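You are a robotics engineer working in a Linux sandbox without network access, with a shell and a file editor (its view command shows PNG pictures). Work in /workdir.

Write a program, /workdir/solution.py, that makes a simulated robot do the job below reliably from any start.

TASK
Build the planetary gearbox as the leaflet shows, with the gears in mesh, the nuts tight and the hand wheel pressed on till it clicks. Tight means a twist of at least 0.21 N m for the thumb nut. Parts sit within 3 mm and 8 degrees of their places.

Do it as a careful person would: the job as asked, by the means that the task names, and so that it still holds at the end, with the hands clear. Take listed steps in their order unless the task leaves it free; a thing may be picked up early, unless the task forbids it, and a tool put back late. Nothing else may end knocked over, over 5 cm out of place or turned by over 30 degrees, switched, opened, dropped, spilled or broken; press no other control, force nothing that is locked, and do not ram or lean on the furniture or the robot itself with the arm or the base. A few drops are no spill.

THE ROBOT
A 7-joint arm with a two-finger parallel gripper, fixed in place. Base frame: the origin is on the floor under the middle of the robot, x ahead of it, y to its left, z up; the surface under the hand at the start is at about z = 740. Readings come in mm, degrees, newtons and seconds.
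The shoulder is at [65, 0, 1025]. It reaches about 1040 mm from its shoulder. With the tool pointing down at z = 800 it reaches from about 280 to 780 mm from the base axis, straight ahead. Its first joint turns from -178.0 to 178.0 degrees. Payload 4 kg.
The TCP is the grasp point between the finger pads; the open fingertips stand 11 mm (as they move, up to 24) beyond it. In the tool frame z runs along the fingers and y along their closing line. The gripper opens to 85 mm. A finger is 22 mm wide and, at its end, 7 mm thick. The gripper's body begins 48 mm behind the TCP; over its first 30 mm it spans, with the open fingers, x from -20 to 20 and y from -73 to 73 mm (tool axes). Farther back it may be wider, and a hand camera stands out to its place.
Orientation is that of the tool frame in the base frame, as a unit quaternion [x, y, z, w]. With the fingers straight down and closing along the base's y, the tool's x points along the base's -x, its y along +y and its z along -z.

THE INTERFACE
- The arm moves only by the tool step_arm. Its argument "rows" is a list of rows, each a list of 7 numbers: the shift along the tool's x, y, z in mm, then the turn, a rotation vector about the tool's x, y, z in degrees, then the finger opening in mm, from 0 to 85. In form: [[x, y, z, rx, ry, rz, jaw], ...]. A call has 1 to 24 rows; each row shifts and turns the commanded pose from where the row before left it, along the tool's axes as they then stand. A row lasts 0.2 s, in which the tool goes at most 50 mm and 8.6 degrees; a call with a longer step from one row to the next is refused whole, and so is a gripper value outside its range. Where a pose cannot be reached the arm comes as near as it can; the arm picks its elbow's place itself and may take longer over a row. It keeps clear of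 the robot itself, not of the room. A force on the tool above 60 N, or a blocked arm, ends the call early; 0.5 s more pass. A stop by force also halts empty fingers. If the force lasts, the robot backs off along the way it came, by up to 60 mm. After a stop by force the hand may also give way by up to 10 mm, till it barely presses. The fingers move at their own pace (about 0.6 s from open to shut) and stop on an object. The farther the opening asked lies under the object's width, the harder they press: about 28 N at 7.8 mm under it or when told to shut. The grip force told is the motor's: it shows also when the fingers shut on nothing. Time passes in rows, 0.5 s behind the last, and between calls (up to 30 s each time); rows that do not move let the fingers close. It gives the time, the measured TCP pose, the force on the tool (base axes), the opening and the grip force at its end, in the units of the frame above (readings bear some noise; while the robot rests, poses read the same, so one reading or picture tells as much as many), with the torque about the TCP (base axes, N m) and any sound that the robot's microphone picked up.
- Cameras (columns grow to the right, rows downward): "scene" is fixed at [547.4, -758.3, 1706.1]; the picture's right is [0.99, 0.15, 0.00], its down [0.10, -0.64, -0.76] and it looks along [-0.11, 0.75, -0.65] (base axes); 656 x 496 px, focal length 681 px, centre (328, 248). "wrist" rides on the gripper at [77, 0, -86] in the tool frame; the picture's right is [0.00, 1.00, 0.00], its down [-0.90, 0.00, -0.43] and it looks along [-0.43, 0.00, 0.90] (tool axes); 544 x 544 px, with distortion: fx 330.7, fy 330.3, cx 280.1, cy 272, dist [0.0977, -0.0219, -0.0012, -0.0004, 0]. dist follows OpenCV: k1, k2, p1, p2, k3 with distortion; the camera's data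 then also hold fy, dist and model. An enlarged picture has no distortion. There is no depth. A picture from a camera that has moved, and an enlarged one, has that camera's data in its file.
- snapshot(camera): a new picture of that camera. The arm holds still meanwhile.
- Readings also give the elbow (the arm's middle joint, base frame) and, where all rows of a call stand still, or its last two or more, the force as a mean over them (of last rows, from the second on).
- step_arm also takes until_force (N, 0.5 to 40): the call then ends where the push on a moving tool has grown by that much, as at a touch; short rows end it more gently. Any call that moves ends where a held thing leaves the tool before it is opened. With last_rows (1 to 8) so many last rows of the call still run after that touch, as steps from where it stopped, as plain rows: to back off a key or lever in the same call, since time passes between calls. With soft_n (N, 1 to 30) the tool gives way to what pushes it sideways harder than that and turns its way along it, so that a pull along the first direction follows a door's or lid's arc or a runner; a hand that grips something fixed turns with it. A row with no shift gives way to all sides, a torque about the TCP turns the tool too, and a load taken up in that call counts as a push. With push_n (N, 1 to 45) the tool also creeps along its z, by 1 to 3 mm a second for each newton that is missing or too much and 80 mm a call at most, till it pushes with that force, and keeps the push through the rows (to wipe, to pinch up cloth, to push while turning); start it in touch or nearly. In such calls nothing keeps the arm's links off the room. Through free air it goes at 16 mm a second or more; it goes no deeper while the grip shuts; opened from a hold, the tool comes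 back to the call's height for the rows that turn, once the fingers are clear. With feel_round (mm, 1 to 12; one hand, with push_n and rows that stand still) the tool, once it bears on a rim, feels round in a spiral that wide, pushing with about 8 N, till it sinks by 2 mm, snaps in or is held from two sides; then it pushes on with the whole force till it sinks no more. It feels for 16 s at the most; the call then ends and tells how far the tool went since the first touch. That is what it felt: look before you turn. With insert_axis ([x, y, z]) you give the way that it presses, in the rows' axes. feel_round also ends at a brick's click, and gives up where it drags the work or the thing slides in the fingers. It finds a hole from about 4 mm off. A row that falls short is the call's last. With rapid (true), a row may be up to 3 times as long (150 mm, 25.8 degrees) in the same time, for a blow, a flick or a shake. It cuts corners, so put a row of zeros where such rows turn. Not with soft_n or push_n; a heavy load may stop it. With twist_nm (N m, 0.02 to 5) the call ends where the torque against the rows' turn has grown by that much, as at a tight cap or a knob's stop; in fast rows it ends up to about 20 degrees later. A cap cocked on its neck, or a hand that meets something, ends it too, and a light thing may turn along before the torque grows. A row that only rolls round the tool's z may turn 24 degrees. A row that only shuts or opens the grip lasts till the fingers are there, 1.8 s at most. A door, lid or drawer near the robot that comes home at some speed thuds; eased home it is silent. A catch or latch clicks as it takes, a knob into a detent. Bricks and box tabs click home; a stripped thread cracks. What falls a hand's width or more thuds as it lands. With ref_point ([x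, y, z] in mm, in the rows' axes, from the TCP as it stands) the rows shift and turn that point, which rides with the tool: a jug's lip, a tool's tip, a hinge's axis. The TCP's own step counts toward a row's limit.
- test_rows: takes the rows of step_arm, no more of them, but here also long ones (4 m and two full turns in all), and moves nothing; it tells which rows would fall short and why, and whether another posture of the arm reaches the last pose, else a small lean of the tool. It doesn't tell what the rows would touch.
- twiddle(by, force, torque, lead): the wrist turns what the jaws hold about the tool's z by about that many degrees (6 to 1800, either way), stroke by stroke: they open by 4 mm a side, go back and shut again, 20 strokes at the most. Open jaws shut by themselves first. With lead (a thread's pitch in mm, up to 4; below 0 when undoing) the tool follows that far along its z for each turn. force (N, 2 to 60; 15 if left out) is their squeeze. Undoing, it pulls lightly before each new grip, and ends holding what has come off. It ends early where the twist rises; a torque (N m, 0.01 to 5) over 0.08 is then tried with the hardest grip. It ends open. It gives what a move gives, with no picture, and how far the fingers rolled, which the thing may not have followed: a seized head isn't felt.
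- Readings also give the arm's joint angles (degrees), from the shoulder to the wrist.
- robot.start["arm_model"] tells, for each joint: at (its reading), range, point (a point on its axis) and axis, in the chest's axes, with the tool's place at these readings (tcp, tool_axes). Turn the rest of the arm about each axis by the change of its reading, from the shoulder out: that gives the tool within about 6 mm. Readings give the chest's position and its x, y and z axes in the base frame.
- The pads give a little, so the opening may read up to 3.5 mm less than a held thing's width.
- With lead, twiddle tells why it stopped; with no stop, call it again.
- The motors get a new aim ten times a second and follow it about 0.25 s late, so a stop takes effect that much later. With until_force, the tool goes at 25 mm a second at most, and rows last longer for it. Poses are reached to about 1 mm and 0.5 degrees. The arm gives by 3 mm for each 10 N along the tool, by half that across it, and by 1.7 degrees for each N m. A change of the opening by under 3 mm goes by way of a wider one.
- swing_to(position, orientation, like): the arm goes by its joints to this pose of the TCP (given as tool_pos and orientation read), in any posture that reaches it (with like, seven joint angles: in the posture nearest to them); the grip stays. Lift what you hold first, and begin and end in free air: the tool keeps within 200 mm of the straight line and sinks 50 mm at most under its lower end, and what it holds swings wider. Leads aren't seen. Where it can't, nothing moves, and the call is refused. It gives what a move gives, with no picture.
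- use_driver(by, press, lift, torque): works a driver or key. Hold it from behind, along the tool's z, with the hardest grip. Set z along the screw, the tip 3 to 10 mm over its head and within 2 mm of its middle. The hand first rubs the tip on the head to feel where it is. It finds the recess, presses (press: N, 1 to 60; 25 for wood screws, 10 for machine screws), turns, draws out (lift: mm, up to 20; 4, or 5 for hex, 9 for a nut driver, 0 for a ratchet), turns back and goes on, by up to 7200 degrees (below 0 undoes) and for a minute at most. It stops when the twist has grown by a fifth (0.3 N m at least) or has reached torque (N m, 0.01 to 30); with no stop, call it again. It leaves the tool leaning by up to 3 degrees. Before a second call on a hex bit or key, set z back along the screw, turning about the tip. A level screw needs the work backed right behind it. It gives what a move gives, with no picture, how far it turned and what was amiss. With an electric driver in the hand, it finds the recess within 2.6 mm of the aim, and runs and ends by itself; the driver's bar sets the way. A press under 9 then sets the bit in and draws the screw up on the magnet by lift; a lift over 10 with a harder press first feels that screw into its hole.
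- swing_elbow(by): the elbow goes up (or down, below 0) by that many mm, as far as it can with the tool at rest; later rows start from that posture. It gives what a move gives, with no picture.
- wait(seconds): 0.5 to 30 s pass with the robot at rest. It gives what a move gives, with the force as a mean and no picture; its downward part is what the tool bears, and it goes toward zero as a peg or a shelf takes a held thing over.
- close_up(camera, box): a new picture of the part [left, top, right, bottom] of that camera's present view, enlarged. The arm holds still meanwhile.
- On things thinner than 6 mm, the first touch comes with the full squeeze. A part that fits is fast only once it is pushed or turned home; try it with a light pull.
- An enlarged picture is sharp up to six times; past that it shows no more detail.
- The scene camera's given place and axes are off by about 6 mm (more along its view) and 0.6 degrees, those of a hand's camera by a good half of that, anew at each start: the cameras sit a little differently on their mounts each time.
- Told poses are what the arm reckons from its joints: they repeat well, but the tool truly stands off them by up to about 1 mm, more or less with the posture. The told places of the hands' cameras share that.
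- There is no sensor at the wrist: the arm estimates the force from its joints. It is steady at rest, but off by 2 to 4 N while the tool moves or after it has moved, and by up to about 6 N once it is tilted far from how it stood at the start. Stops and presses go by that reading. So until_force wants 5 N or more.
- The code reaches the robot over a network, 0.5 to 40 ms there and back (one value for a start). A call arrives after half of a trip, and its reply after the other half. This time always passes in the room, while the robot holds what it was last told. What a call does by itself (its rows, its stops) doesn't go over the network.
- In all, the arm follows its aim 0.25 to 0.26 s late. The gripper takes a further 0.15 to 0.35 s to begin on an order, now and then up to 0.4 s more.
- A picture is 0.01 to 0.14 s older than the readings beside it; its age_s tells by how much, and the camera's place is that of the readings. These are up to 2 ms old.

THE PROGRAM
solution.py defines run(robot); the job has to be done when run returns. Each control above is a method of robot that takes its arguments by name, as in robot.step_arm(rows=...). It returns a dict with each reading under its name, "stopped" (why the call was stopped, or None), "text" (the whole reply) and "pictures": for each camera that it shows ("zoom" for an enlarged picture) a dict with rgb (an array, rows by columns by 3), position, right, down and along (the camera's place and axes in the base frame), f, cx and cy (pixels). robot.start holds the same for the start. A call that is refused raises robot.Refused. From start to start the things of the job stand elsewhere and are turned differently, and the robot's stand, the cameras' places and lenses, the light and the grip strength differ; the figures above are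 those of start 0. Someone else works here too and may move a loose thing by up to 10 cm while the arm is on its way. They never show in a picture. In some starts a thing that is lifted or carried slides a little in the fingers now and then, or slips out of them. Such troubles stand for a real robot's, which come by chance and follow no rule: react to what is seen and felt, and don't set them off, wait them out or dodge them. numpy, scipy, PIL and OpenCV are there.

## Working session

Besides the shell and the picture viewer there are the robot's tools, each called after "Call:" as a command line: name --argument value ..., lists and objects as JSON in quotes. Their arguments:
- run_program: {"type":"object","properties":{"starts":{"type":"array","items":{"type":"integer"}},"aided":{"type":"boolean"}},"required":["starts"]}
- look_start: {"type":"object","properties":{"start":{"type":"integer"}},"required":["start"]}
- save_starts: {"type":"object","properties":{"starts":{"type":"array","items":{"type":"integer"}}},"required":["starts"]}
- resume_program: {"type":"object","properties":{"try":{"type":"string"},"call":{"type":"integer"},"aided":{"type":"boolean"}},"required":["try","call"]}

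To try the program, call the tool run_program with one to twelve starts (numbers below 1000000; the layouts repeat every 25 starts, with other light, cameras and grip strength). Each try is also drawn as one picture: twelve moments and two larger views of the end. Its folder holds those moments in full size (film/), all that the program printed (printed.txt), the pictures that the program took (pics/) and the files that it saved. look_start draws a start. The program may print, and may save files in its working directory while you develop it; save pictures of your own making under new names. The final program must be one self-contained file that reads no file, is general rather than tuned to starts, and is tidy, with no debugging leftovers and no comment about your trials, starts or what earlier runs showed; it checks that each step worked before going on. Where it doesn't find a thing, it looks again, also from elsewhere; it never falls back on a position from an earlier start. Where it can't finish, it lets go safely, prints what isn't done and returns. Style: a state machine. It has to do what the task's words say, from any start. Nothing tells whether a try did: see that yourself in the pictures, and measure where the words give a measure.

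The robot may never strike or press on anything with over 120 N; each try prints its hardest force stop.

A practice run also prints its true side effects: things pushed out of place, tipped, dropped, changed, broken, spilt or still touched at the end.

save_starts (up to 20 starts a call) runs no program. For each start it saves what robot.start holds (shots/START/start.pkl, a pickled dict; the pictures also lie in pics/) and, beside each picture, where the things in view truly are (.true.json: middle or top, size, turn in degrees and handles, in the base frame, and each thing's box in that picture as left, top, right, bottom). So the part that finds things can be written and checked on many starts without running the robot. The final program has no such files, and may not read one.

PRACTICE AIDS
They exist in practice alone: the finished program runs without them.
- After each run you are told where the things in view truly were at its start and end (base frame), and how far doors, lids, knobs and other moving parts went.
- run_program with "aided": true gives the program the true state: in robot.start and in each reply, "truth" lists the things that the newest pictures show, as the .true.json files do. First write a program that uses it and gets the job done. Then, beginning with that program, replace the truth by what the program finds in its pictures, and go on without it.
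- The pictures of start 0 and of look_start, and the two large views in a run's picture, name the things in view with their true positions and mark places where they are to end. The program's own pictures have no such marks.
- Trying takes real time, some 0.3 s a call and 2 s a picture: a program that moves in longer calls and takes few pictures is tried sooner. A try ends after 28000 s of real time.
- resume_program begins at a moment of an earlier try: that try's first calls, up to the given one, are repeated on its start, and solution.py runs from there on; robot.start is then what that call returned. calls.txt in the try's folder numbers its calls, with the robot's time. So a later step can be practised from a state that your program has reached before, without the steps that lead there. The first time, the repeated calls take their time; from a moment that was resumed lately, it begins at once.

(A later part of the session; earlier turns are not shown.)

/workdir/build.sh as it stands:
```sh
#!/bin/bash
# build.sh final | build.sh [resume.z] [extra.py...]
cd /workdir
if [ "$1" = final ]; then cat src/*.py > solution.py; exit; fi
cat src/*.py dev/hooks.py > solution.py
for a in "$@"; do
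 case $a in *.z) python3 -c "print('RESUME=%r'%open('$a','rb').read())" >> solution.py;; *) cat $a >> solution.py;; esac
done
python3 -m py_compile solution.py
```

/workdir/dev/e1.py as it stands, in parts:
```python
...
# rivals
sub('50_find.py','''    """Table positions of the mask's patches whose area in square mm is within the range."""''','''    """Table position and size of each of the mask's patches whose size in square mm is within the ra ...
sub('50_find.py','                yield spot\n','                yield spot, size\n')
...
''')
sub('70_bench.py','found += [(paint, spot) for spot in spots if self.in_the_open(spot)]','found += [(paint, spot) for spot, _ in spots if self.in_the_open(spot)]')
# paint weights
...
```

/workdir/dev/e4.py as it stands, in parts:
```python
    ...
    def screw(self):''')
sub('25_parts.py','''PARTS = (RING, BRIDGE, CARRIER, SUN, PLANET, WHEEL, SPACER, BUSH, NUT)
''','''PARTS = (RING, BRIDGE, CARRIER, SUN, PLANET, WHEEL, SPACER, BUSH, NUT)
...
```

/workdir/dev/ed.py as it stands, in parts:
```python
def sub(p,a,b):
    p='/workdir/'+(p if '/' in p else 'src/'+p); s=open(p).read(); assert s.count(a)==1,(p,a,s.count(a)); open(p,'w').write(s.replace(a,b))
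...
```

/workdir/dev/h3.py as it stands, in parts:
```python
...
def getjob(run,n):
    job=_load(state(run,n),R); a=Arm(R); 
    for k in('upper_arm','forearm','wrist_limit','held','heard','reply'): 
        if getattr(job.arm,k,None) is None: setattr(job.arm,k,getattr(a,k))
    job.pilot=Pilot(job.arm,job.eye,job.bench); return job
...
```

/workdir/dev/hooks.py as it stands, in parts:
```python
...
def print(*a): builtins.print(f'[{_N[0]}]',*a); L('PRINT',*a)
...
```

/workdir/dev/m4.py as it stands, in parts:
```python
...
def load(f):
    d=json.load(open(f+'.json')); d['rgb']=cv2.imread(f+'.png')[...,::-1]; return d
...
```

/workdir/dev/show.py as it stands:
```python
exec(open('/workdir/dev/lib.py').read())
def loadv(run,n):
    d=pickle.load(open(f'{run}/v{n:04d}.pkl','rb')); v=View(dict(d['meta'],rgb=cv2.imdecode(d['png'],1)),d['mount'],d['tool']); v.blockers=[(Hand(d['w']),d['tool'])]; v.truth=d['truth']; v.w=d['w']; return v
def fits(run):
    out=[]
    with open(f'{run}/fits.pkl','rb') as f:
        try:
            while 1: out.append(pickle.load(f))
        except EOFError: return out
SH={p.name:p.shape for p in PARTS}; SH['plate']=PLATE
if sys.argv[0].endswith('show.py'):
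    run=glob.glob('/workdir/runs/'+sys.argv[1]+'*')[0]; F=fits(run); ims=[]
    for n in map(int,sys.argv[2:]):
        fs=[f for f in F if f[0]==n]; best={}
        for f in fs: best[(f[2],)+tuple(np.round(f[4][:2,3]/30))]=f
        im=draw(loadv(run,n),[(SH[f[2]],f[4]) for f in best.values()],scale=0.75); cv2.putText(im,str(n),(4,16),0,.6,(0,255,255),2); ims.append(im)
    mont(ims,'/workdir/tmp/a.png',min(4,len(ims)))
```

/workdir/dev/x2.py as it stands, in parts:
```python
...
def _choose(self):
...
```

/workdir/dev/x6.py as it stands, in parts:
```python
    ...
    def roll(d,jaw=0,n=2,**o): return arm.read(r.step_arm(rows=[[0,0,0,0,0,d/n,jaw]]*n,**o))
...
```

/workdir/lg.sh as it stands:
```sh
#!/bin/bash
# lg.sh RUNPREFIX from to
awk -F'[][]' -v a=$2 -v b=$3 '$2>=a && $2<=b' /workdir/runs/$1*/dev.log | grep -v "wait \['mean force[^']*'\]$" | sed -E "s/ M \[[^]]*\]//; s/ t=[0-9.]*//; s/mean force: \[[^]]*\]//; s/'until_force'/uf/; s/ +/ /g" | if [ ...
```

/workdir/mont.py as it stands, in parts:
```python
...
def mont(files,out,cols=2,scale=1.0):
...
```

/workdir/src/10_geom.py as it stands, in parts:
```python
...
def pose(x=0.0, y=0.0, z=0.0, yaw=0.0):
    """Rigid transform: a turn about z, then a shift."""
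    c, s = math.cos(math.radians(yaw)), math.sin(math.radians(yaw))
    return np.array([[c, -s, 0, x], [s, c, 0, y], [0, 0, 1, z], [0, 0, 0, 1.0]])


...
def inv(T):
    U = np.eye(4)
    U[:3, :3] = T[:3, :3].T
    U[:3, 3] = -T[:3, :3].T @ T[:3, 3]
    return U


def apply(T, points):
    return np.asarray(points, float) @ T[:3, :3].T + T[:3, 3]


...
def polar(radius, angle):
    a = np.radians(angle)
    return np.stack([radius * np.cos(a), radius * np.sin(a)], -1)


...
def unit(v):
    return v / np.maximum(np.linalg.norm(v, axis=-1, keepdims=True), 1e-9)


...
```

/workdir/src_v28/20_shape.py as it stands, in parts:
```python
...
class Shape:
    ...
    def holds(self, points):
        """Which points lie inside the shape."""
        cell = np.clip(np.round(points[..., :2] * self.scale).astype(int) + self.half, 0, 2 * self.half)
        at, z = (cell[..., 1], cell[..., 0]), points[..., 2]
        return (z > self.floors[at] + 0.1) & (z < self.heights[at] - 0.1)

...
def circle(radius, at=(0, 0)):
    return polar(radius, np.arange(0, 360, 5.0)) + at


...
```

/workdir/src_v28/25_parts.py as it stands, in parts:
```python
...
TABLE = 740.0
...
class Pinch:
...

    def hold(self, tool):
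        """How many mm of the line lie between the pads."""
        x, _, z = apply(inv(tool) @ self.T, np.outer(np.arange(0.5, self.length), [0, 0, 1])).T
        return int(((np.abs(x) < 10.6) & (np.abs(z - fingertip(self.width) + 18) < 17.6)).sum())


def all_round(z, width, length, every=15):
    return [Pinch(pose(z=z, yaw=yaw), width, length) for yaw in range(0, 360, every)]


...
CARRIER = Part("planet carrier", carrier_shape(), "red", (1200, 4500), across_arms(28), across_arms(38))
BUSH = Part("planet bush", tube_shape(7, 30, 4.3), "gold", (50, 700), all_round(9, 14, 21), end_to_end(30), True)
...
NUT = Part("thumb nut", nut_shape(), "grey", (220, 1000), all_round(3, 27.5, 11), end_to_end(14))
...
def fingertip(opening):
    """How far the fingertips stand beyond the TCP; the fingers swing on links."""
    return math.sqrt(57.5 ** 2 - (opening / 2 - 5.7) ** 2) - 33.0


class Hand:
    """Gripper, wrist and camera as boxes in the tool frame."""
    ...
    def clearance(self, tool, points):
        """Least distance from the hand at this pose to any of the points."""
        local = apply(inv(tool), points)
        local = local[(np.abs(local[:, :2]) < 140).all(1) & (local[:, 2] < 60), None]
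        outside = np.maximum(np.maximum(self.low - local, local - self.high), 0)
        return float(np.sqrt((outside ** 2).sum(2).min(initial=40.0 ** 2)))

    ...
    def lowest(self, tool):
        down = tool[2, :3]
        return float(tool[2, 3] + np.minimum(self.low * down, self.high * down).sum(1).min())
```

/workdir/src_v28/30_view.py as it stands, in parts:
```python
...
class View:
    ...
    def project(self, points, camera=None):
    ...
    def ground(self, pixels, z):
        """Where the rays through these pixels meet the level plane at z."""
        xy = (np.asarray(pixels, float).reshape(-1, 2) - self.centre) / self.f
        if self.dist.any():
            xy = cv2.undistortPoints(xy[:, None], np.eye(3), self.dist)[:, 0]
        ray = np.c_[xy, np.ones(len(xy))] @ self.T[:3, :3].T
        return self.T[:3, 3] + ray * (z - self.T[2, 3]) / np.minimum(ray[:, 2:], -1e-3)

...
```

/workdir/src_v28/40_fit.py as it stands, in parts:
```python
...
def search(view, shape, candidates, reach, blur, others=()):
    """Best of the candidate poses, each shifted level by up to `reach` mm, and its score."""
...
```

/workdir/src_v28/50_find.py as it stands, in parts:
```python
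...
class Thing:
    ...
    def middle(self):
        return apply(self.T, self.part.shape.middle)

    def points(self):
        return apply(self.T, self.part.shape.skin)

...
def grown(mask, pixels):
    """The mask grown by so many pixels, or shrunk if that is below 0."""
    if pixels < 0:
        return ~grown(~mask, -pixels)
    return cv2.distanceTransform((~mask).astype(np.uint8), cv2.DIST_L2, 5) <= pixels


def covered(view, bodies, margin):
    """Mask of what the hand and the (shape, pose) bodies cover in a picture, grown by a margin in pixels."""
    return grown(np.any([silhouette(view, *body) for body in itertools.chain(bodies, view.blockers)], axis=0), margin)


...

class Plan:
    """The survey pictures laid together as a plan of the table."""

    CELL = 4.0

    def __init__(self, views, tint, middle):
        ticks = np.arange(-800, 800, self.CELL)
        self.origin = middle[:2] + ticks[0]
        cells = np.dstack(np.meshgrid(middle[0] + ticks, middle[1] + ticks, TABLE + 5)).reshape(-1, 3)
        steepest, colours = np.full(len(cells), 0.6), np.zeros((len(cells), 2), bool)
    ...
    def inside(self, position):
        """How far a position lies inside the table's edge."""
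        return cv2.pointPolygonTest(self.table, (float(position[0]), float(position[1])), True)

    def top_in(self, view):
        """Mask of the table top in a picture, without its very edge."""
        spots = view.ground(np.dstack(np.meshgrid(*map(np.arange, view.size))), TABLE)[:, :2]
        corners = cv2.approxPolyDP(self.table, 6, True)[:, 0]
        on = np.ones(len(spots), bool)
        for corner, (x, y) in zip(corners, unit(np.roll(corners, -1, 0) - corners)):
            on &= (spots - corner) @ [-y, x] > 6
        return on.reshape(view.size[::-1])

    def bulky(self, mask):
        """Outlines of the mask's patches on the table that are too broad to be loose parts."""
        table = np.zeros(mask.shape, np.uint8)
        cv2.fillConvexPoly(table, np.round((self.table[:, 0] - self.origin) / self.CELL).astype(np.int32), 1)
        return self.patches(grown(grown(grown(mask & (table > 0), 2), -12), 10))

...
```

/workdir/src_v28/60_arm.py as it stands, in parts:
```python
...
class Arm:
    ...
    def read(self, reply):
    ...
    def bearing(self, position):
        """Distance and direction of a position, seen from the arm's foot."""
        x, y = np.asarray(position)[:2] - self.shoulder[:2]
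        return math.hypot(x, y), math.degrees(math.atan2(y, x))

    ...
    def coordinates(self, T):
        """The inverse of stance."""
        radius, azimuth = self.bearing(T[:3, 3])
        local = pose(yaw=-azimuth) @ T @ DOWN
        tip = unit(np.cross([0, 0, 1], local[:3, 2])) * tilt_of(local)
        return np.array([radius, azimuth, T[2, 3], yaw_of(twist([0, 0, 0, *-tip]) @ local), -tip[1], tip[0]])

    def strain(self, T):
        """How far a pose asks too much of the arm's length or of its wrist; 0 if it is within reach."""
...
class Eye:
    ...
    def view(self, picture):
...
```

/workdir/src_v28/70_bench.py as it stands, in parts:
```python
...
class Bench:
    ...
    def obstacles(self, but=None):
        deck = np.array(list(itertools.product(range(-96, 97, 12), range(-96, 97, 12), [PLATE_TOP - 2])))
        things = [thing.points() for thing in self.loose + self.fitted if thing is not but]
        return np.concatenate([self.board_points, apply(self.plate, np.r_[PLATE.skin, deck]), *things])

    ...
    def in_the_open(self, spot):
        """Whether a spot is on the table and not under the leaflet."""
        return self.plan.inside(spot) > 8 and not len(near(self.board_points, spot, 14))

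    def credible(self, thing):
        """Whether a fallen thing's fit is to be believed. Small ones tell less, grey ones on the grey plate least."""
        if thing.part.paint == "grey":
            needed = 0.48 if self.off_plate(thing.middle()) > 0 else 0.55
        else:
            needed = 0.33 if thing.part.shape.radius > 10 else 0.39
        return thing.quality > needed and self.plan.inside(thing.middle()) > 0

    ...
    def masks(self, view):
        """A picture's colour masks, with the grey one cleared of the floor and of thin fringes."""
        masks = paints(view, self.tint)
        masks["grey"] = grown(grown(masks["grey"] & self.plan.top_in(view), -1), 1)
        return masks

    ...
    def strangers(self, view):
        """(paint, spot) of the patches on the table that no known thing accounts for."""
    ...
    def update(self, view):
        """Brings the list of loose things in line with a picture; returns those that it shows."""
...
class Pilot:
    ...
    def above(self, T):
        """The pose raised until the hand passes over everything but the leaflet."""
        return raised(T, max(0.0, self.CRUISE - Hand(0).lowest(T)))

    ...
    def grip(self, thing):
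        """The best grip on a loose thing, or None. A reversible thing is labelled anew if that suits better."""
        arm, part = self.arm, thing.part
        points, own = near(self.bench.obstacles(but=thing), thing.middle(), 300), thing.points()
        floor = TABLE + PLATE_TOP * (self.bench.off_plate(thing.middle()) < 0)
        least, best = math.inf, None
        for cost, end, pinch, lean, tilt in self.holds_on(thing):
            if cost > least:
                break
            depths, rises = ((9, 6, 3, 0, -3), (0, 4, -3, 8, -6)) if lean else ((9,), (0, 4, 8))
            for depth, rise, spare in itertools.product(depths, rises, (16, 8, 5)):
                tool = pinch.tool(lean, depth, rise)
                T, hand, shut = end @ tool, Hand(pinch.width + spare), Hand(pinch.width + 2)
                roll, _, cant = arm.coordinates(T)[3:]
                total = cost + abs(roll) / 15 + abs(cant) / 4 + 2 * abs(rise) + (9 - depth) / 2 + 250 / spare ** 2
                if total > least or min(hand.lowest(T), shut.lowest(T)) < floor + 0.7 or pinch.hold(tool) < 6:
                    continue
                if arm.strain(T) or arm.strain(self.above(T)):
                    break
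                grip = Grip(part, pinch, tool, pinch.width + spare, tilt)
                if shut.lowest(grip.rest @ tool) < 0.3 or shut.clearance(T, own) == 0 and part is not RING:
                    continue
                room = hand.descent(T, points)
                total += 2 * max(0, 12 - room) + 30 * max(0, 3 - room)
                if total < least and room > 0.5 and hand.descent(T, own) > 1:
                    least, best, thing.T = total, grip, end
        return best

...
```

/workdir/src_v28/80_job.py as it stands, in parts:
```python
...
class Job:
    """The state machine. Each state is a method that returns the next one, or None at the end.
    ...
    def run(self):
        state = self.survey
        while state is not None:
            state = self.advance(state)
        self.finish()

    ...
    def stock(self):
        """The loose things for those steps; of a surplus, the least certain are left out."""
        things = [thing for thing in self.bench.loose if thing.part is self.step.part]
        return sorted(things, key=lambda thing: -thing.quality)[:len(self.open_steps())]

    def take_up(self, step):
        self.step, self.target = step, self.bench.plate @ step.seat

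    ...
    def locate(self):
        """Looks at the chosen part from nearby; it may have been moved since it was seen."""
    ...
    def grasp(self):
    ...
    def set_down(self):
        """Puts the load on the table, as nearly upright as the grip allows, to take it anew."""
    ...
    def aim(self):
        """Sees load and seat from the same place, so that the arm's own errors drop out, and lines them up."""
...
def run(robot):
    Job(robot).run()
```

Call:
run_program --starts '[22]' --aided true

```text
start 22: the program ran to its end; ended at 230 s after 127 calls; force stops 0; side effects: gb sun on the floor; picture: runs/030_start22/film.png
truly, at the start (base frame, mm): planet carrier middle [488.0, 630.0, 759.0], turned -113.0 degrees; ring gear middle [642.0, 414.0, 748.0], turned -176.0 degrees; sun gear middle [303.0, 462.0, 773.0], turned 154.0 degrees; bearing bridge middle [661.0, -85.0, 744.0], turned 90.0 degrees; planet gear middle [605.0, 538.0, 755.0], turned -85.0 degrees; planet bush middle [351.0, -96.0, 755.0], turned 29.0 degrees; spacer middle [372.0, -291.0, 750.0], turned -1.0 degrees; planet gear middle [463.0, 454.0, 755.0], turned -89.0 degrees; planet bush middle [458.0, 36.0, 755.0], turned 112.0 degrees; spacer middle [395.0, 187.0, 750.0], turned 157.0 degrees; planet gear middle [507.0, 391.0, 755.0], turned 175.0 degrees; planet bush middle [400.0, 145.0, 755.0], turned -139.0 degrees; spacer middle [364.0, 279.0, 750.0], turned -38.0 degrees; thumb nut middle [554.0, 35.0, 747.0], turned 68.0 degrees; thumb nut middle [604.0, 42.0, 747.0], turned -167.0 degrees; thumb nut middle [690.0, -229.0, 747.0], turned -97.0 degrees
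truly, at the end (base frame, mm): planet carrier middle [549.0, 200.0, 771.0], turned -90.0 degrees; ring gear middle [642.0, 414.0, 748.0], turned -176.0 degrees; bearing bridge middle [661.0, -85.0, 744.0], turned 90.0 degrees; planet gear middle [605.0, 538.0, 755.0], turned -85.0 degrees; planet bush middle [351.0, -96.0, 755.0], turned 29.0 degrees; spacer middle [372.0, -291.0, 750.0], turned -1.0 degrees; planet gear middle [463.0, 454.0, 755.0], turned -89.0 degrees; planet bush middle [458.0, 36.0, 755.0], turned 112.0 degrees; spacer middle [395.0, 187.0, 750.0], turned 157.0 degrees; planet gear middle [507.0, 391.0, 755.0], turned 175.0 degrees; planet bush middle [400.0, 145.0, 755.0], turned -139.0 degrees; spacer middle [364.0, 279.0, 750.0], turned -38.0 degrees; thumb nut middle [554.0, 35.0, 747.0], turned 68.0 degrees; thumb nut middle [604.0, 42.0, 747.0], turned -167.0 degrees; thumb nut middle [690.0, -229.0, 747.0], turned -97.0 degrees; hand wheel middle [468.0, -167.0, 749.0], turned 151.0 degrees
[78] planet carrier: not under the hand
[127] not done: planet bush, planet bush, planet bush, ring gear, planet gear, planet gear, planet gear, sun gear, spacer, spacer, spacer, bearing bridge, thumb nut, thumb nut, thumb nut, hand wheel
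```

```bash
cd /workdir && ./lg.sh 030 45 100 q | cut -c1-220; grep "mount" runs/030_start22/dev.log | cut -c1-900
```

```text
[45] fit hand_eye plate q=0.87 [537.31 201.46 736.64] yaw -0.05 tilt 0.36 d [ 0.3 -0.8 2.64 -0.35 0.08 -0.05]
[45] fit hand_eye plate q=0.87 [536.57 198.54 737.14] yaw -0.02 tilt 0.33 d [-0.45 -0.12 -2.86 -0.28 -0.18 -0.02]
[45] fit hand_eye plate q=0.90 [537.82 196.31 736.87] yaw -0.05 tilt 0.28 d [-0.4 0.04 -3.13 0.09 -0.26 -0.05]
[45] fit hand_eye plate q=0.89 [540.89 196.78 736.86] yaw -0.01 tilt 0.29 d [ 0.28 0.52 2.86 0.27 -0.08 -0.01]
[45] fit hand_eye plate q=0.87 [542.67 199. 736.42] yaw 0.03 tilt 0.31 d [-0.34 0.33 2.42 0.27 0.15 0.03]
[45] STATE take_stock (0, 'planet carrier') real 26
[45] mount [-1.87 -2.23 -4.27 -0.37 -0.07 0.04] plate [539.43 199.24 740. 0. 0. -0.1 ] [('hand wheel', 466, -166, 0.74), ('spacer', 369, -290, 0.62), ('bearing bridge', 641, -86, 0.87), ('planet bush', 455, 35, 0.62), ('
[45] STATE inspect (0, 'planet carrier') real 35
[46] mv18 [465.9, 577.4, 957.2] F [0.1, -1.1, -0.7] w 85.2 0.0 q [52, 62, -15, 22, 14, 92, -3] 
[48] STATE inspect (0, 'planet carrier') real 43
[49] mv4 [436.3, 612.6, 953.2] F [-1.6, -2.0, -0.8] w 85.2 0.1 q [54, 57, -16, 33, 14, 81, -4] 
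[51] STATE inspect (0, 'planet carrier') real 47
[51] STATE choose (0, 'planet carrier') real 48
[51] STATE locate (0, 'planet carrier') real 49
[52] mv4 [455.7, 597.4, 901.9] F [-1.0, -0.5, -2.1] w 85.2 0.1 q [53, 64, -15, 28, 14, 84, -4] 
[55] fit measure planet carrier q=0.84 [478.96 633.04 740. ] yaw 97.02 tilt 0.00 d [0.22 0.1 0. 0. 0. 0.02]
[55] STATE grasp (0, 'planet carrier') real 53
[55] grip 0.9s w 22 38 rest 0 askew 48 fits False [722. 58. 766. -21. 45. -17.]
[56] mv9 [448.2, 609.5, 816.5] F [0.3, -1.6, -0.7] w 38.4 0.1 q [90, 58, 39, 94, 29, -6, -72] 
[58] fit measure planet carrier q=0.93 [478.39 632.61 740. ] yaw 97.01 tilt 0.00 d [-0.01 0.17 0. 0. 0. -0.01]
[59] mv1 [446.6, 608.8, 807.0] F [-0.7, -1.6, -1.2] w 38.4 0.2 q [90, 60, 40, 94, 28, -8, -72] 
[60] mv9 {uf: 8} [447.7, 608.8, 765.9] F [0.5, -1.3, -1.4] w 38.4 0.0 q [91, 65, 42, 94, 24, -11, -72] 
[61] mv2 [447.5, 608.8, 765.9] F [0.5, -1.0, -1.3] w 22.1 29.9 q [91, 65, 42, 94, 24, -11, -72] 
[62] mv2 [447.2, 608.6, 777.7] F [2.0, 0.0, -1.5] w 22.1 30.0 q [91, 64, 41, 94, 25, -10, -72] 
[62] STATE set_down (0, 'planet carrier') real 58
[63] mv8 [393.9, 525.2, 806.2] F [1.6, -0.9, -2.6] w 22.1 29.6 q [100, 57, 49, 115, 24, -25, -68] 
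[65] held planet carrier q=0.95 [ 0.29 -0.13 -0.31] [-0.04 -0.28 -0.01]
[66] mv1 [394.4, 525.3, 801.6] F [1.7, -0.7, -2.5] w 22.1 29.5 q [100, 59, 50, 116, 22, -26, -68] 
[67] mv21 {uf: 7} [393.5, 525.4, 778.9] F [-0.7, -2.2, -3.3] w 22.1 30.0 q [100, 62, 49, 115, 20, -27, -68] stopped in row 14: TOUCH
[68] mv2 [394.0, 524.6, 779.3] F [-0.1, -2.5, -1.3] w 31.2 0.1 q [100, 62, 49, 115, 20, -28, -68] | heard: thud, thud
[69] mv3 [393.8, 524.2, 809.2] F [0.2, -1.5, -0.3] w 31.2 0.0 q [100, 57, 49, 116, 22, -25, -66] 
[69] STATE locate (0, 'planet carrier') real 63
[70] mv11 [339.2, 437.7, 1131.3] F [0.5, -1.0, -0.5] w 31.2 0.1 q [10, 7, -66, 107, -126, -39, 113] 
[71] swing_to [475.3, 144.7, 1130.5] F [-1.1, -1.0, -0.6] w 31.2 0.0 q [20, 17, 1, 70, 0, 92, 0] 
[72] mv18 [407.8, 524.4, 903.8] F [-0.7, -1.4, -1.1] w 85.2 0.0 q [53, 51, -9, 53, 7, 76, -4] 
[75] fit measure planet carrier q=0.91 [422.7 548.57 740. ] yaw 99.99 tilt 0.00 d [0.12 0.03 0. 0. 0. 0.07]
[75] STATE grasp (0, 'planet carrier') real 70
[76] mv6 [401.4, 531.3, 815.3] F [-0.8, -1.3, -0.5] w 37.7 0.0 q [55, 56, -6, 60, 5, 64, -20] 
[78] fit measure planet carrier q=0.00 [422.29 546.93 740. ] yaw 104.62 tilt 0.00 d [-0.03 0.01 0. 0. 0. 0.13]
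[78] PRINT planet carrier: not under the hand
[78] STATE look_round (0, 'planet carrier') real 73
[79] mv2 [401.0, 530.9, 867.4] F [-0.5, -1.1, -2.2] w 37.7 0.2 q [55, 53, -6, 56, 5, 71, -20] 
[80] mv5 [415.9, 537.7, 977.8] F [-0.4, -0.8, -0.3] w 84.7 0.0 q [54, 52, -9, 38, 7, 90, -3] 
[82] STATE locate (0, 'planet carrier') real 77
[83] mv6 [440.0, 599.3, 902.7] F [-0.9, -0.8, 0.5] w 84.7 0.1 q [55, 62, -8, 32, 8, 82, -2] 
[86] fit measure planet carrier q=0.86 [461.82 634.93 740. ] yaw 96.01 tilt 0.00 d [ 0.18 -0.01 0. 0. 0. 0.02]
[86] STATE grasp (0, 'planet carrier') real 80
[86] grip 0.0s w 22 38 rest 0 askew 4 fits False [725. 59. 766. -23. 4. -2.]
[87] mv7 [438.3, 617.9, 815.6] F [-1.9, -1.5, 0.5] w 38.4 0.0 q [58, 70, -4, 29, 6, 78, -25] 
[89] fit measure planet carrier q=0.83 [462.03 634.72 740. ] yaw 96.02 tilt 0.00 d [0.21 0.17 0. 0. 0. 0. ]
[90] mv1 [438.7, 617.2, 807.2] F [-1.2, -1.3, -0.4] w 38.4 0.2 q [58, 70, -4, 30, 6, 76, -25] 
[91] mv9 {uf: 8} [438.6, 617.5, 765.6] F [-0.4, -1.9, -0.2] w 38.4 0.1 q [58, 72, -4, 32, 6, 72, -25] 
[92] mv2 [438.7, 617.6, 766.6] F [-0.1, -1.5, -0.5] w 22.1 28.2 q [58, 72, -4, 33, 6, 72, -25] 
[93] mv3 [438.8, 618.1, 778.2] F [-0.9, -2.3, -2.2] w 22.1 28.6 q [58, 72, -4, 32, 6, 73, -25] 
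[93] STATE set_down (0, 'planet carrier') real 84
[94] mv8 [390.5, 538.6, 806.3] F [0.2, 0.4, -2.7] w 22.1 28.4 q [56, 54, -6, 67, 7, 56, -24] 
[96] held planet carrier q=0.94 [ 0.37 -0.22 -0.69] [-0.09 -0.18 -0.21]
[97] mv1 [391.3, 538.0, 801.4] F [0.0, -0.3, -0.9] w 22.1 28.0 q [56, 54, -6, 67, 7, 55, -24] 
[98] mv21 {uf: 7} [391.7, 539.0, 766.8] F [-2.1, -2.8, 4.7] w 22.1 28.8 q [56, 57, -5, 68, 7, 52, -24] 
[99] mv2 [391.6, 538.9, 766.8] F [-1.0, -0.9, -1.7] w 31.7 0.1 q [56, 57, -5, 68, 7, 52, -24] 
[100] mv3 [391.6, 539.1, 791.8] F [-1.0, -1.4, -1.4] w 31.7 0.1 q [56, 55, -5, 67, 7, 54, -24] 
[100] STATE locate (0, 'planet carrier') real 90
[45]    mount [-1.87 -2.23 -4.27 -0.37 -0.07  0.04] plate [539.43 199.24 740.     0.     0.    -0.1 ] [('hand wheel', 466, -166, 0.74), ('spacer', 369, -290, 0.62), ('bearing bridge', 641, -86, 0.87), ('planet bush', 455, 35, 0.62), ('planet bush', 348, -97, 0.62), ('ring gear', 642, 404, 0.94), ('spacer', 394, 186, 0.63), ('planet bush', 399, 143, 0.61), ('thumb nut', 603, 41, 0.73), ('thumb nut', 552, 33, 0.75), ('spacer', 364, 278, 0.67), ('planet carrier', 479, 632, 0.72), ('planet gear', 461, 453, 0.52), ('planet gear', 506, 390, 0.54), ('planet gear', 604, 538, 0.58), ('thumb nut', 689, -228, 0.7)]
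```

```bash
cd /workdir; cat dev/h3.py | head -40; cat dev/q1.py; ls runs/030_start22/*.z | head
```

```text
# offline test of planner timing
exec(open('/workdir/dev/h1.py').read())
src=open('dev/hooks.py').read(); exec(src[src.index('def _load'):src.index('STOP=')])
start=pickle.load(open(glob.glob('/workdir/shots/*/start.pkl')[0],'rb'))
class R: start=start
def getjob(run,n):
    job=_load(state(run,n),R); a=Arm(R); 
    for k in('upper_arm','forearm','wrist_limit','held','heard','reply'): 
        if getattr(job.arm,k,None) is None: setattr(job.arm,k,getattr(a,k))
    job.pilot=Pilot(job.arm,job.eye,job.bench); return job
if sys.argv[0].endswith('h3.py'):
  job=getjob('runs/013_start25',52); P=job.pilot
  def rep(th):
    t=time.time(); g=P.grip(th); t1=time.time()
    if g is None: print(th.part.name,None,f'{t1-t:.1f}s'); return
    load=Thing(th.part,inv(g.tool)); job.arm.held=job.arm.width=g.width; job.arm.aim=th.T@g.tool
    pl=None if g.fits else P.free_place(load,g.rest)
    print(th.part.name,f'{t1-t:.1f}s {time.time()-t1:.1f}s',g.width,g.opening,'rest',g.tilt,'askew',round(tilt_of(g.tool@DOWN)),g.fits,job.arm.coordinates(th.T@g.tool).round(),'' if pl is None else job.arm.coordinates(pl@g.tool).round(),flush=True)
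  for part,tilt in((BUSH,90),(SPACER,90),(NUT,90),(NUT,180),(PLANET,118),(PLANET,180),(SUN,106),(WHEEL,180),(WHEEL,90)):
    for yaw in (0,90,180):
        T=pose(500,190,0,yaw+25)@twist([0,0,0,0,tilt,0])@pose(yaw=7*(part.shape.period>0)); T=raised(T,TABLE-apply(T,part.shape.skin)[:,2].min()); print(tilt,yaw,end=' '); rep(Thing(part,T))
# redo take_stock offline for a run prefix
exec(open('/workdir/dev/h3.py').read())
from multiprocessing import Pool
from collections import Counter
cv2.setNumThreads(1)
def one(run):
    ns=sorted(int(f[-8:-4]) for f in glob.glob(f'/workdir/runs/{run}/v*.pkl'))[:9]
    n0=min(int(re.search(r's(\d+)_',f.split('/')[-1]).group(1)) for f in glob.glob(f'/workdir/runs/{run}/s*_choose.z'))
    job=getjob('runs/'+run,n0+1); b=job.bench; b.loose=[]
    for n in ns:
        v=loadv('runs/'+run,n); v.T=v.told@job.eye.mount; b.update(v)
    return f"{run[-3:]} {len(b.loose)} "+' '.join(f"{t.part.name.split()[-1] if t.part is not SUN else 'sun'}:{t.quality:.2f}" for t in b.loose if t.quality<0.56)
runs=sorted(d.split('/')[-1] for d in glob.glob(f'/workdir/runs/{sys.argv[1]}_*'))
with Pool(2) as p: print('\n'.join(p.map(one,runs,1)))
runs/030_start22/s0051_choose.z
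runs/030_start22/s0055_grasp.z
runs/030_start22/s0062_set_down.z
runs/030_start22/s0075_grasp.z
runs/030_start22/s0078_look_round.z
runs/030_start22/s0086_grasp.z
runs/030_start22/s0093_set_down.z
runs/030_start22/s0105_grasp.z
runs/030_start22/s0112_carry.z
runs/030_start22/s0114_aim.z
```

```bash
cd /workdir && cat dev/h1.py | head -20; cat > tmp/z.py <<'E'
exec(open('/workdir/dev/h3.py').read())
job=getjob('runs/030_start22',56); b=job.bench; th=job.thing; arm=job.arm
print('sun inside',b.plan.inside([303,462]), b.plan.table[:,0].round().tolist()[:30])
pinch=min(CARRIER.pinches,key=lambda p:abs(arm.coordinates(th.T@p.tool(0))[3]))
own=th.points()
for lean in range(-56,20,4):
    out=[]
    for depth,rise in itertools.product((9,6,3,0,-3),(0,4,-3)):
        tool=pinch.tool(lean,depth,rise); T=th.T@tool; hand,shut=Hand(38),Hand(24)
        out.append('F' if min(hand.lowest(T),shut.lowest(T))<TABLE+.7 else 'h' if pinch.hold(tool)<6 else 'S' if arm.strain(T) else 'A' if arm.strain(job.pilot.above(T)) else 'o' if shut.clearance(T,own)==0 else '.')
    print(lean,''.join(out),arm.coordinates(th.T@pinch.tool(lean)).round(), [pinch.hold(pinch.tool(lean,9,r)) for r in (0,-1,-2,-3)])
E
python3 tmp/z.py
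```

```text
exec(open('/workdir/dev/show.py').read())
import re,time,zlib
def state(run,n=None):
    fs=sorted(glob.glob(run+'/s0*.z')); f=[x for x in fs if n is None or int(x.split('/')[-1][1:5])<=n][-1]
    return pickle.loads(zlib.decompress(open(f,'rb').read()))[2]
if sys.argv[0].endswith('h1.py'):
  ims=[]
  for run in sorted(glob.glob('runs/014_*')):
    V=[(int(m[1]),json.loads(m[2])) for m in re.finditer(r'VIEWS (\d+) (.*)',open(run+'/dev.log').read())]
    for k in range(0,len(V),3):
        st=state(run,V[k][0]); tint=st['bench']['tint']; t=V[k][1]; part=next(p for p in PARTS if p.name==t['name'])
        views=[loadv(run,n) for n,_ in V[k:k+3]]; c=np.array(t['centre'])
        for v in views: v.subject=c
        t0=time.time(); th=find_fallen(views,[paints(v,tint)[part.paint] for v in views],part,c+[9,-12,0],60,[(PLATE,st['bench']['plate'])])
        up=Thing(part,*refine([views[1]],part.shape,recognise(views[1],part,c).T,reaches=(.8,.5,.3)))
        print(run[-2:],V[k][0],part.name,t['tilt'],'->',round(tilt_of(th.T),1),th.middle()-c,f'q={th.quality:.2f} upright q={up.quality:.2f} {time.time()-t0:.1f}s',flush=True)
        ims.append(draw(views[1],[th.body()])[122:422,122:422])
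  mont(ims,'tmp/a.png',5)
sun inside -0.411285400390625 [[1043.0, -548.0], [1051.0, -544.0], [1055.0, -540.0], [1135.0, -416.0], [1139.0, -408.0], [1143.0, 244.0], [1143.0, 332.0], [1067.0, 572.0], [1063.0, 580.0], [1003.0, 696.0], [795.0, 908.0], [771.0, 920.0], [727.0, 940.0], [319.0, 940.0], [311.0, 936.0], [307.0, 928.0], [303.0, 908.0], [303.0, -456.0], [307.0, -496.0], [311.0, -504.0], [327.0, -512.0], [343.0, -516.0], [415.0, -532.0], [475.0, -544.0], [543.0, -548.0]]
-56 FFFFFFFFFFFFFFF [745.  57. 764. -20. -53.  19.] [6, 7, 7, 7]
-52 FFFFFFFFFFFFFFF [744.  57. 765. -20. -49.  18.] [6, 7, 7, 7]
-48 FhFFhFFhFFhFFhF [744.  57. 766. -20. -45.  16.] [6, 7, 7, 7]
-44 hhFhhFhhFhhFhhF [743.  57. 767. -20. -41.  15.] [5, 6, 7, 7]
-40 hhFhhFhhFhhFhhF [742.  57. 767. -20. -38.  14.] [4, 5, 6, 7]
-36 hhFhhFhhFhhFhhF [741.  57. 768. -20. -34.  12.] [4, 5, 6, 7]
-32 hhFhhFhhFhhFhhF [741.  57. 768. -20. -30.  11.] [4, 5, 6, 7]
-28 hhFhhFhhFhhFhhF [740.  57. 768. -20. -26.  10.] [4, 5, 6, 7]
-24 hhFhhFhhFhhFhhF [739.  57. 768. -20. -23.   8.] [4, 5, 6, 7]
-20 hhFhhFhhFhhFhhF [738.  57. 768. -20. -19.   7.] [4, 5, 6, 7]
-16 hhFhhFhhFhhFhhF [737.  57. 768. -20. -15.   5.] [4, 5, 6, 7]
-12 hhFhhFhhFhhFhhF [736.  57. 768. -20. -11.   4.] [5, 6, 7, 7]
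-8 hhFhhFhhFhhFhhF [735.  57. 767. -20.  -8.   3.] [5, 6, 7, 7]
-4 ShFShFShFShFShF [734.  57. 766. -20.  -4.   1.] [6, 7, 7, 7]
0 ShFShFShFShFShF [733.  57. 766. -20.  -0.   0.] [7, 7, 7, 7]
4 AhFAhFAhFAhFAhF [732.  57. 766. -20.   4.  -1.] [6, 7, 7, 7]
8 hhFhhFhhFhhFhhF [731.  57. 767. -20.   8.  -3.] [5, 6, 7, 7]
12 hhFhhFhhFhhFhhF [730.  57. 768. -20.  11.  -4.] [5, 6, 7, 7]
16 hhFhhFhhFhhFhhF [729.  57. 768. -20.  15.  -6.] [4, 5, 6, 7]
```

```bash
cd /workdir && for f in runs/025_*/dev.log runs/028_*/dev.log; do awk -v f=${f:5:12} '/STATE grasp/{p=$0} /   grip /{ if (p ~ /carrier|bridge/) {g=$0; getline; print f, substr(p,index(p,"(")), g, substr($0,index($0," q "))}}' $f; done | sed 's/ real [0-9]*//; s/  */ /g' | cut -c1-200; cat src/30_view.py | sed -n 1,110p
```

```text
025_start129 (12, 'bearing bridge') [372] grip 1.5s w 22 38 rest 0 askew 48 fits False [800. 4. 766. 61. 23. 42.] q [-18, 85, -35, 23, -13, 66, 87] 
028_start183 (12, 'bearing bridge') [434] grip 1.4s w 22 38 rest 0 askew 48 fits False [794. 18. 766. 2. 48. 2.] q [16, 60, -2, 80, 7, -8, -3] 

# ---------------------------------------------------------------- pictures


class View:
    """A picture with its camera; `mount` corrects the told camera pose in the camera's own frame."""

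    def __init__(self, picture, mount=None, tool=None):
        self.rgb = np.ascontiguousarray(picture["rgb"])
        axes = np.array([picture["right"], picture["down"], picture["along"]], float).T
        self.told = np.eye(4)
        self.told[:3, :3] = Rotation.from_matrix(axes).as_matrix()
        self.told[:3, 3] = picture["position"]
        self.T = self.told if mount is None else self.told @ mount
        self.tool = tool
        self.f = np.array([picture["f"], picture.get("fy") or picture["f"]], float)
        self.centre = np.array([picture["cx"], picture["cy"]], float) - 0.5
        self.dist = np.zeros(5) if picture.get("dist") is None else np.array(picture["dist"], float)
        self.size = np.array(self.rgb.shape[1::-1])
        self.blockers = []
        self._slopes = self._ridges = None

    def project(self, points, camera=None):
        local = apply(inv(self.T if camera is None else camera), points)
        xy = local[..., :2] / np.maximum(local[..., 2:], 1.0)
        if self.dist.any():
            k1, k2, p1, p2, k3 = self.dist
            x, y = xy[..., 0], xy[..., 1]
            rr = np.minimum(x * x + y * y, 2.0)
            gain = 1 + rr * (k1 + rr * (k2 + rr * k3))
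            xy = np.stack([x * gain + 2 * p1 * x * y + p2 * (rr + 2 * x * x),
                           y * gain + p1 * (rr + 2 * y * y) + 2 * p2 * x * y], -1)
        return xy * self.f + self.centre

    def ground(self, pixels, z):
        """Where the rays through these pixels meet the level plane at z."""
        xy = (np.asarray(pixels, float).reshape(-1, 2) - self.centre) / self.f
        if self.dist.any():
            xy = cv2.undistortPoints(xy[:, None], np.eye(3), self.dist)[:, 0]
        ray = np.c_[xy, np.ones(len(xy))] @ self.T[:3, :3].T
        return self.T[:3, 3] + ray * (z - self.T[2, 3]) / np.minimum(ray[:, 2:], -1e-3)

    def contains(self, pixels, margin=3):
        return ((pixels > margin) & (pixels < self.size - 1 - margin)).all(-1)

    def pixels_per_mm(self, point):
        return float(self.f[0] / max(apply(inv(self.T), point)[2], 20.0))

    def slopes(self):
        """Colour gradients (x then y, three channels each), scaled so that 1 is a faint edge."""
        if self._slopes is None:
            image = cv2.GaussianBlur(np.sqrt(self.rgb.astype(np.float32) + 8), (0, 0), 1.1)
            both = np.dstack([cv2.Sobel(image, cv2.CV_32F, *order, scale=0.125) for order in ((1, 0), (0, 1))])
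            grain = np.median(np.linalg.norm(both, axis=2))
            self._slopes = both / max(0.06, 3.5 * grain)
        return self._slopes

    def field(self, blur, wanted=True):
        """Thin edges, where wanted, as doubled-angle vectors spread over `blur` pixels."""
        if self._ridges is None:
            gx, gy = self.slopes()[..., :3], self.slopes()[..., 3:]
            xx, yy, xy = (gx * gx).sum(2), (gy * gy).sum(2), (gx * gy).sum(2)
            power = xx + yy
            angle = 0.5 * np.arctan2(2 * xy, xx - yy)
            grid = np.dstack(np.meshgrid(np.arange(self.size[0]), np.arange(self.size[1])))
            step = np.dstack([np.cos(angle), np.sin(angle)])
            ridge = (power >= sample(power, grid + step)) & (power >= sample(power, grid - step))
            self._ridges = (np.dstack([xx - yy, 2 * xy]) * (ridge / (power + 2.0))[..., None]).astype(np.float32)
        blur = max(1.0, blur)
        return cv2.GaussianBlur(self._ridges * np.atleast_3d(wanted), (0, 0), blur) * 2.5 * blur

    def unblocked(self, points, others=()):
        keep = self.contains(self.project(points))
        for shape, T in itertools.chain(self.blockers, others):
            keep[keep] = ~shape.hides(apply(inv(T), points[keep]), apply(inv(T), self.T[:3, 3]))
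        return keep

    def edges(self, shape, T, others=()):
        """The shape's edges that this picture should show, in the shape's frame."""
        points, tangents = shape.edges(apply(inv(T), self.T[:3, 3]))
        keep = self.unblocked(apply(T, points), others)
        return points[keep], tangents[keep]

    def trace(self, T, points, tangents):
        pixels = self.project(apply(T, points))
        along = unit(self.project(apply(T, points + 0.05 * tangents)) - pixels)
        return pixels, np.stack([-along[:, 1], along[:, 0]], 1)

    def gaps(self, pixels, normals, reach):
        """Distance along each normal to the likeliest picture edge, and that edge's strength (0 to 1)."""
        steps = np.arange(-math.ceil(reach * 2) - 1, math.ceil(reach * 2) + 2) * 0.5
        probes = pixels[:, None] + steps[:, None] * normals[:, None]
        gx, gy = sample(self.slopes()[..., :3], probes), sample(self.slopes()[..., 3:], probes)
        nx, ny = normals[:, None, :1], normals[:, None, 1:]
        across = np.linalg.norm(gx * nx + gy * ny, axis=2)
        along = np.linalg.norm(gy * nx - gx * ny, axis=2)
        left, mid, right = across[:, :-2], across[:, 1:-1], across[:, 2:]
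        peak = (mid >= left) & (mid > right) & (mid > 1.5 * along[:, 1:-1])
        strength = peak * mid ** 2 / (mid ** 2 + 1.5)
        best = np.argmax(strength * np.exp(-(steps[1:-1] / reach) ** 2), axis=1)
        row = np.arange(len(pixels))
        left, mid, right = left[row, best], mid[row, best], right[row, best]
        fine = np.clip(0.25 * (right - left) / np.maximum(2 * mid - left - right, 1e-6), -0.5, 0.5)
        return steps[best + 1] + fine, strength[row, best]


def sample(image, pixels):
    """Bilinear samples of an image at a two-dimensional array of pixel positions."""
    return cv2.remap(np.ascontiguousarray(image), np.asarray(pixels, np.float32), None, cv2.INTER_LINEAR)
```

```bash
cd /workdir && python3 - <<'E'
exec(open('dev/ed.py').read())
import inspect
print(open('dev/ed.py').read())
E
cat > dev/q4.py <<'E'
# stock + strangers offline
exec(open('/workdir/dev/h3.py').read())
from multiprocessing import Pool
cv2.setNumThreads(1)
def one(run):
    ns=sorted(int(f[-8:-4]) for f in glob.glob(f'/workdir/runs/{run}/v*.pkl'))[:9]
    n0=min(int(re.search(r's(\d+)_',f.split('/')[-1]).group(1)) for f in glob.glob(f'/workdir/runs/{run}/s*_choose.z'))
    job=getjob('runs/'+run,n0+1); b=job.bench; b.loose=[]; vs=[]; t=time.time()
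    for n in ns:
        v=loadv('runs/'+run,n); v.T=v.told@job.eye.mount; b.update(v); vs.append(v)
    st=[(p,int(b.plan.inside(s))) for v in vs for p,s in b.strangers(v)]
    return f"{run[-3:]} {len(b.loose)} {time.time()-t:.0f}s edge {min(b.plan.inside(t.middle()) for t in b.loose):.0f} strangers {len(st)} {[s for s in st if s[1]<25]}"
runs=sorted(d.split('/')[-1] for a in sys.argv[1:] for d in glob.glob(f'/workdir/runs/{a}_*'))
with Pool(2) as p: print('\n'.join(p.map(one,runs,1)))
E
timeout 570 python3 dev/q4.py 025 028 030
```

```text
def sub(p,a,b):
    p='/workdir/'+(p if '/' in p else 'src/'+p); s=open(p).read(); assert s.count(a)==1,(p,a,s.count(a)); open(p,'w').write(s.replace(a,b))
def between(p,a,b,new):
    p='/workdir/'+(p if '/' in p else 'src/'+p); s=open(p).read(); i=s.index(a); j=s.index(b,i); open(p,'w').write(s[:i]+new+s[j:])

101 19 15s edge 45 strangers 5 []
125 17 18s edge 62 strangers 5 []
127 17 16s edge 47 strangers 6 []
128 18 20s edge 38 strangers 6 []
129 17 18s edge 42 strangers 7 []
130 17 20s edge 49 strangers 7 []
131 17 21s edge 44 strangers 12 []
132 17 16s edge 51 strangers 3 []
133 17 15s edge 49 strangers 5 []
134 17 16s edge 43 strangers 7 []
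135 18 14s edge 16 strangers 4 []
136 17 19s edge 16 strangers 8 []
151 17 20s edge 48 strangers 1 []
175 17 20s edge 60 strangers 6 []
177 17 19s edge 48 strangers 8 []
180 17 19s edge 54 strangers 7 []
181 17 18s edge 45 strangers 5 []
183 17 16s edge 54 strangers 6 []
184 17 23s edge 47 strangers 10 []
186 17 19s edge 10 strangers 8 []
t22 16 10s edge 45 strangers 7 []
```

```bash
cd /workdir && python3 - <<'E'
exec(open('dev/ed.py').read())
between('50_find.py','    def top_in(self, view):','    def bulky(','''    def bears(self, position):
        """Whether a position may be on the table, whose edge the plan gives only roughly."""
        return self.inside(position) > -8

    def top_in(self, view, wood):
        """Mask of the table top in a picture; near the edge it goes by the wood that the picture shows."""
        spots = view.ground(np.dstack(np.meshgrid(*map(np.arange, view.size))), TABLE)[:, :2].astype(np.float32)
        depth = depth_in(self.table, spots, 6)
        on, rim = depth > 6, np.abs(depth + 2) <= 8
        bare = spots[grown(wood, -2).ravel() & (on | rim)]
        if rim.any() and len(bare) > 5000:
            on[rim] = depth_in(cv2.convexHull(bare), spots[rim], 1) > 0
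        return on.reshape(view.size[::-1])

''')
sub('50_find.py','class Plan:\n','''def depth_in(hull, spots, slack):
    """How far spots lie inside a convex outline, which is first straightened by up to the slack."""
    corners = cv2.approxPolyDP(hull, slack, True)[:, 0]
    sides = unit(np.roll(corners, -1, 0) - corners)
    return np.min([(spots - corner) @ [-y, x] for corner, (x, y) in zip(corners, sides)], axis=0)


class Plan:
''')
sub('70_bench.py','return self.plan.inside(spot) > 8 and not','return self.plan.bears(spot) and not')
sub('70_bench.py','and self.plan.inside(thing.middle()) > 0','and self.plan.bears(thing.middle())')
sub('70_bench.py','self.plan.top_in(view), -1)','self.plan.top_in(view, masks["wood"]), -1)')
between('25_parts.py','    def hold(self, tool):','def all_round(','''    def holds(self, tool):
        """Whether enough of the line lies between the pads."""
        x, _, z = apply(inv(tool) @ self.T, np.outer(np.arange(0.5, self.length), [0, 0, 1])).T
        between = (np.abs(x) < 10.6) & (np.abs(z - fingertip(self.width) + 18) < 17.6)
        return between.sum() >= min(6, self.length - 4)


''')
sub('70_bench.py','or pinch.hold(tool) < 6:','or not pinch.holds(tool):')
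E
grep -n "top_in\|\.hold(" src/*.py; timeout 570 python3 dev/q4.py 025 028 030
```

```text
src/50_find.py:152:    def top_in(self, view, wood):
src/70_bench.py:72:        masks["grey"] = grown(grown(masks["grey"] & self.plan.top_in(view, masks["wood"]), -1), 1)
101 19 18s edge 45 strangers 5 []
125 17 19s edge 62 strangers 7 [('grey', 5), ('grey', 5)]
127 17 17s edge 47 strangers 6 []
128 18 21s edge 38 strangers 7 [('grey', 0)]
129 17 15s edge 42 strangers 8 [('grey', 2)]
130 17 17s edge 49 strangers 7 []
131 17 17s edge 44 strangers 12 []
132 17 13s edge 51 strangers 3 []
133 17 15s edge 49 strangers 5 []
134 17 17s edge 43 strangers 7 []
135 18 13s edge 16 strangers 4 []
136 17 21s edge 16 strangers 8 []
151 17 21s edge 48 strangers 2 [('grey', 5)]
175 17 19s edge 60 strangers 6 []
177 17 19s edge 48 strangers 8 []
180 17 17s edge 54 strangers 7 []
181 17 18s edge 45 strangers 5 []
183 17 18s edge 54 strangers 6 []
184 17 21s edge 47 strangers 10 []
186 17 19s edge 10 strangers 8 []
t22 17 10s edge -1 strangers 7 []
```

```bash
cd /workdir && cat > tmp/z.py <<'E'
exec(open('/workdir/dev/h3.py').read())
ims=[]
for run in ('025_start125','025_start128','025_start129','028_start151'):
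    ns=sorted(int(f[-8:-4]) for f in glob.glob(f'/workdir/runs/{run}/v*.pkl'))[:9]
    n0=min(int(re.search(r's(\d+)_',f.split('/')[-1]).group(1)) for f in glob.glob(f'/workdir/runs/{run}/s*_choose.z'))
    job=getjob('runs/'+run,n0+1); b=job.bench
    for n in ns:
        v=loadv('runs/'+run,n); v.T=v.told@job.eye.mount
        st=[s for p,s in b.strangers(v) if b.plan.inside(s)<25]
        if st:
            im=v.rgb.copy(); im[b.masks(v)['grey']]=(255,0,255); cv2.circle(im,tuple(v.project(st[0]).astype(int).tolist()),12,(0,255,0),2); ims.append(cv2.resize(im,(400,400))); break
mont(ims,'tmp/a.png',4)
E
python3 tmp/z.py
```

```text
(no output)
```

View /workdir/tmp/a.png

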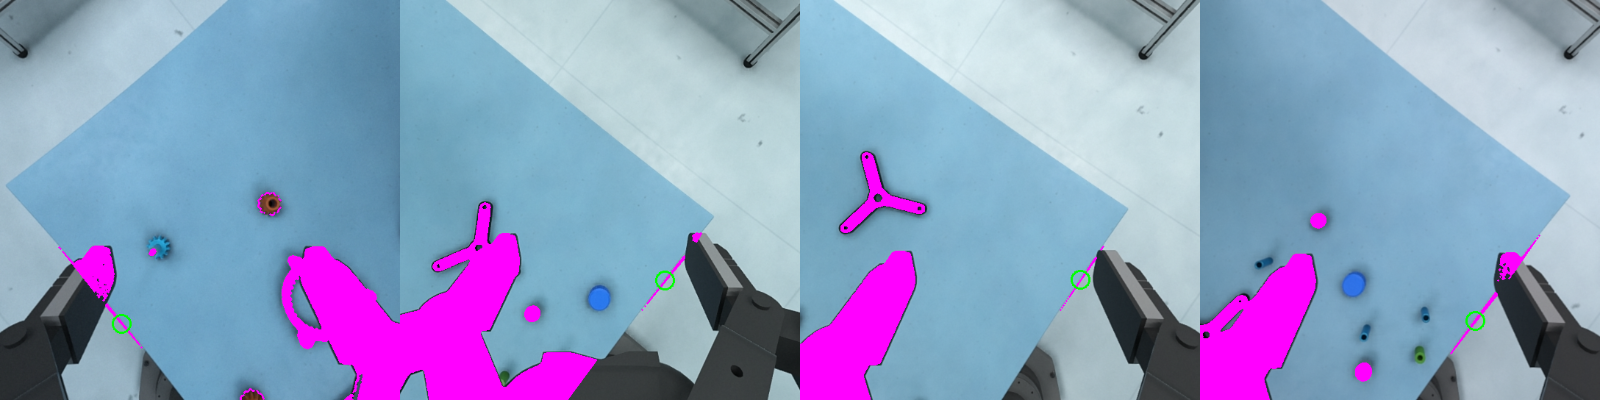

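```bash
cd /workdir && python3 - <<'E'
exec(open('dev/ed.py').read())
sub('50_find.py','grown(wood, -2).ravel()','grown(wood & ~covered(view, [], 6), -2).ravel()')
E
timeout 570 python3 dev/q4.py 025 028 030 026| awk '{printf "%s; ",$0}'
```

```text
101 19 17s edge 45 strangers 5 []; 125 17 17s edge 62 strangers 5 []; 127 17 15s edge 47 strangers 6 []; 128 18 20s edge 38 strangers 6 []; 129 17 15s edge 42 strangers 7 []; 130 17 20s edge 49 strangers 7 []; 131 17 17s edge 44 strangers 12 []; 132 17 11s edge 51 strangers 3 []; 133 17 12s edge 49 strangers 5 []; 134 17 14s edge 43 strangers 7 []; 135 18 12s edge 16 strangers 4 []; 136 17 17s edge 16 strangers 8 []; 150 17 16s edge 60 strangers 5 []; 151 17 18s edge 47 strangers 1 []; 152 17 23s edge 51 strangers 9 []; 153 19 16s edge 45 strangers 8 []; 154 17 23s edge 40 strangers 8 []; 155 17 20s edge 47 strangers 4 []; 156 17 17s edge 46 strangers 9 []; 157 17 16s edge 50 strangers 5 []; 158 17 12s edge 49 strangers 3 []; 159 17 18s edge 40 strangers 5 []; 160 17 14s edge 13 strangers 5 []; 161 18 22s edge 12 strangers 8 []; 151 17 21s edge 48 strangers 1 []; 175 17 20s edge 60 strangers 6 []; 177 17 23s edge 48 strangers 8 []; 180 17 21s edge 54 strangers 7 []; 181 17 19s edge 45 strangers 5 []; 183 17 14s edge 54 strangers 6 []; 184 17 20s edge 47 strangers 10 []; 186 17 18s edge 10 strangers 8 []; t22 17 10s edge -1 strangers 7 []; 
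```

```bash
cd /workdir && cat > dev/x12.py <<'E'
# practice: first put two nuts and a bush on the very edge of the table
_ch=Job.choose; _did=[]
def choose(self):
    if _did: return _ch(self)
    _did.append(1); b=self.bench; fp=self.pilot.free_place
    def edge(load,rest):
        c=self.middle[:2]; out=unit(-c) if False else None
        P=np.array([np.r_[self.arm.shoulder[:2]+polar(r,a),TABLE] for r in range(400,620,10) for a in np.arange(-180,180,.1)])
        P=[p for p in P if 0.5<b.plan.inside(p)<1.5]; O=b.obstacles()[::3]
        P=[p for p in P if np.linalg.norm((O-p)[:,:2],axis=1).min()>75]
        p=min(P,key=lambda p:np.linalg.norm(p-self.arm.aim[:3,3]))
        return min((pose(*p,t)@rest for t in range(0,360,10)),key=lambda T:abs(self.arm.coordinates(T@inv(load.T))[3]))
    self.pilot.free_place=edge
    for part in (NUT,NUT,BUSH):
        self.take_up(next(s for s in self.steps if s.part is part))
        self.thing=min((t for t in self.stock() if b.plan.inside(t.middle())>8),key=lambda t:self.arm.bearing(t.middle())[0])
        assert self.locate()==self.grasp; self.grasp(); self.set_down(); print('edge',self.thing.middle())
    del self.pilot.free_place
    self.step=self.steps[0]; self.target=None; self.setbacks=0; self.surveys=0
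    return self.survey
Job.choose=choose
E
./build.sh dev/x12.py
```

```text
(no output)
```

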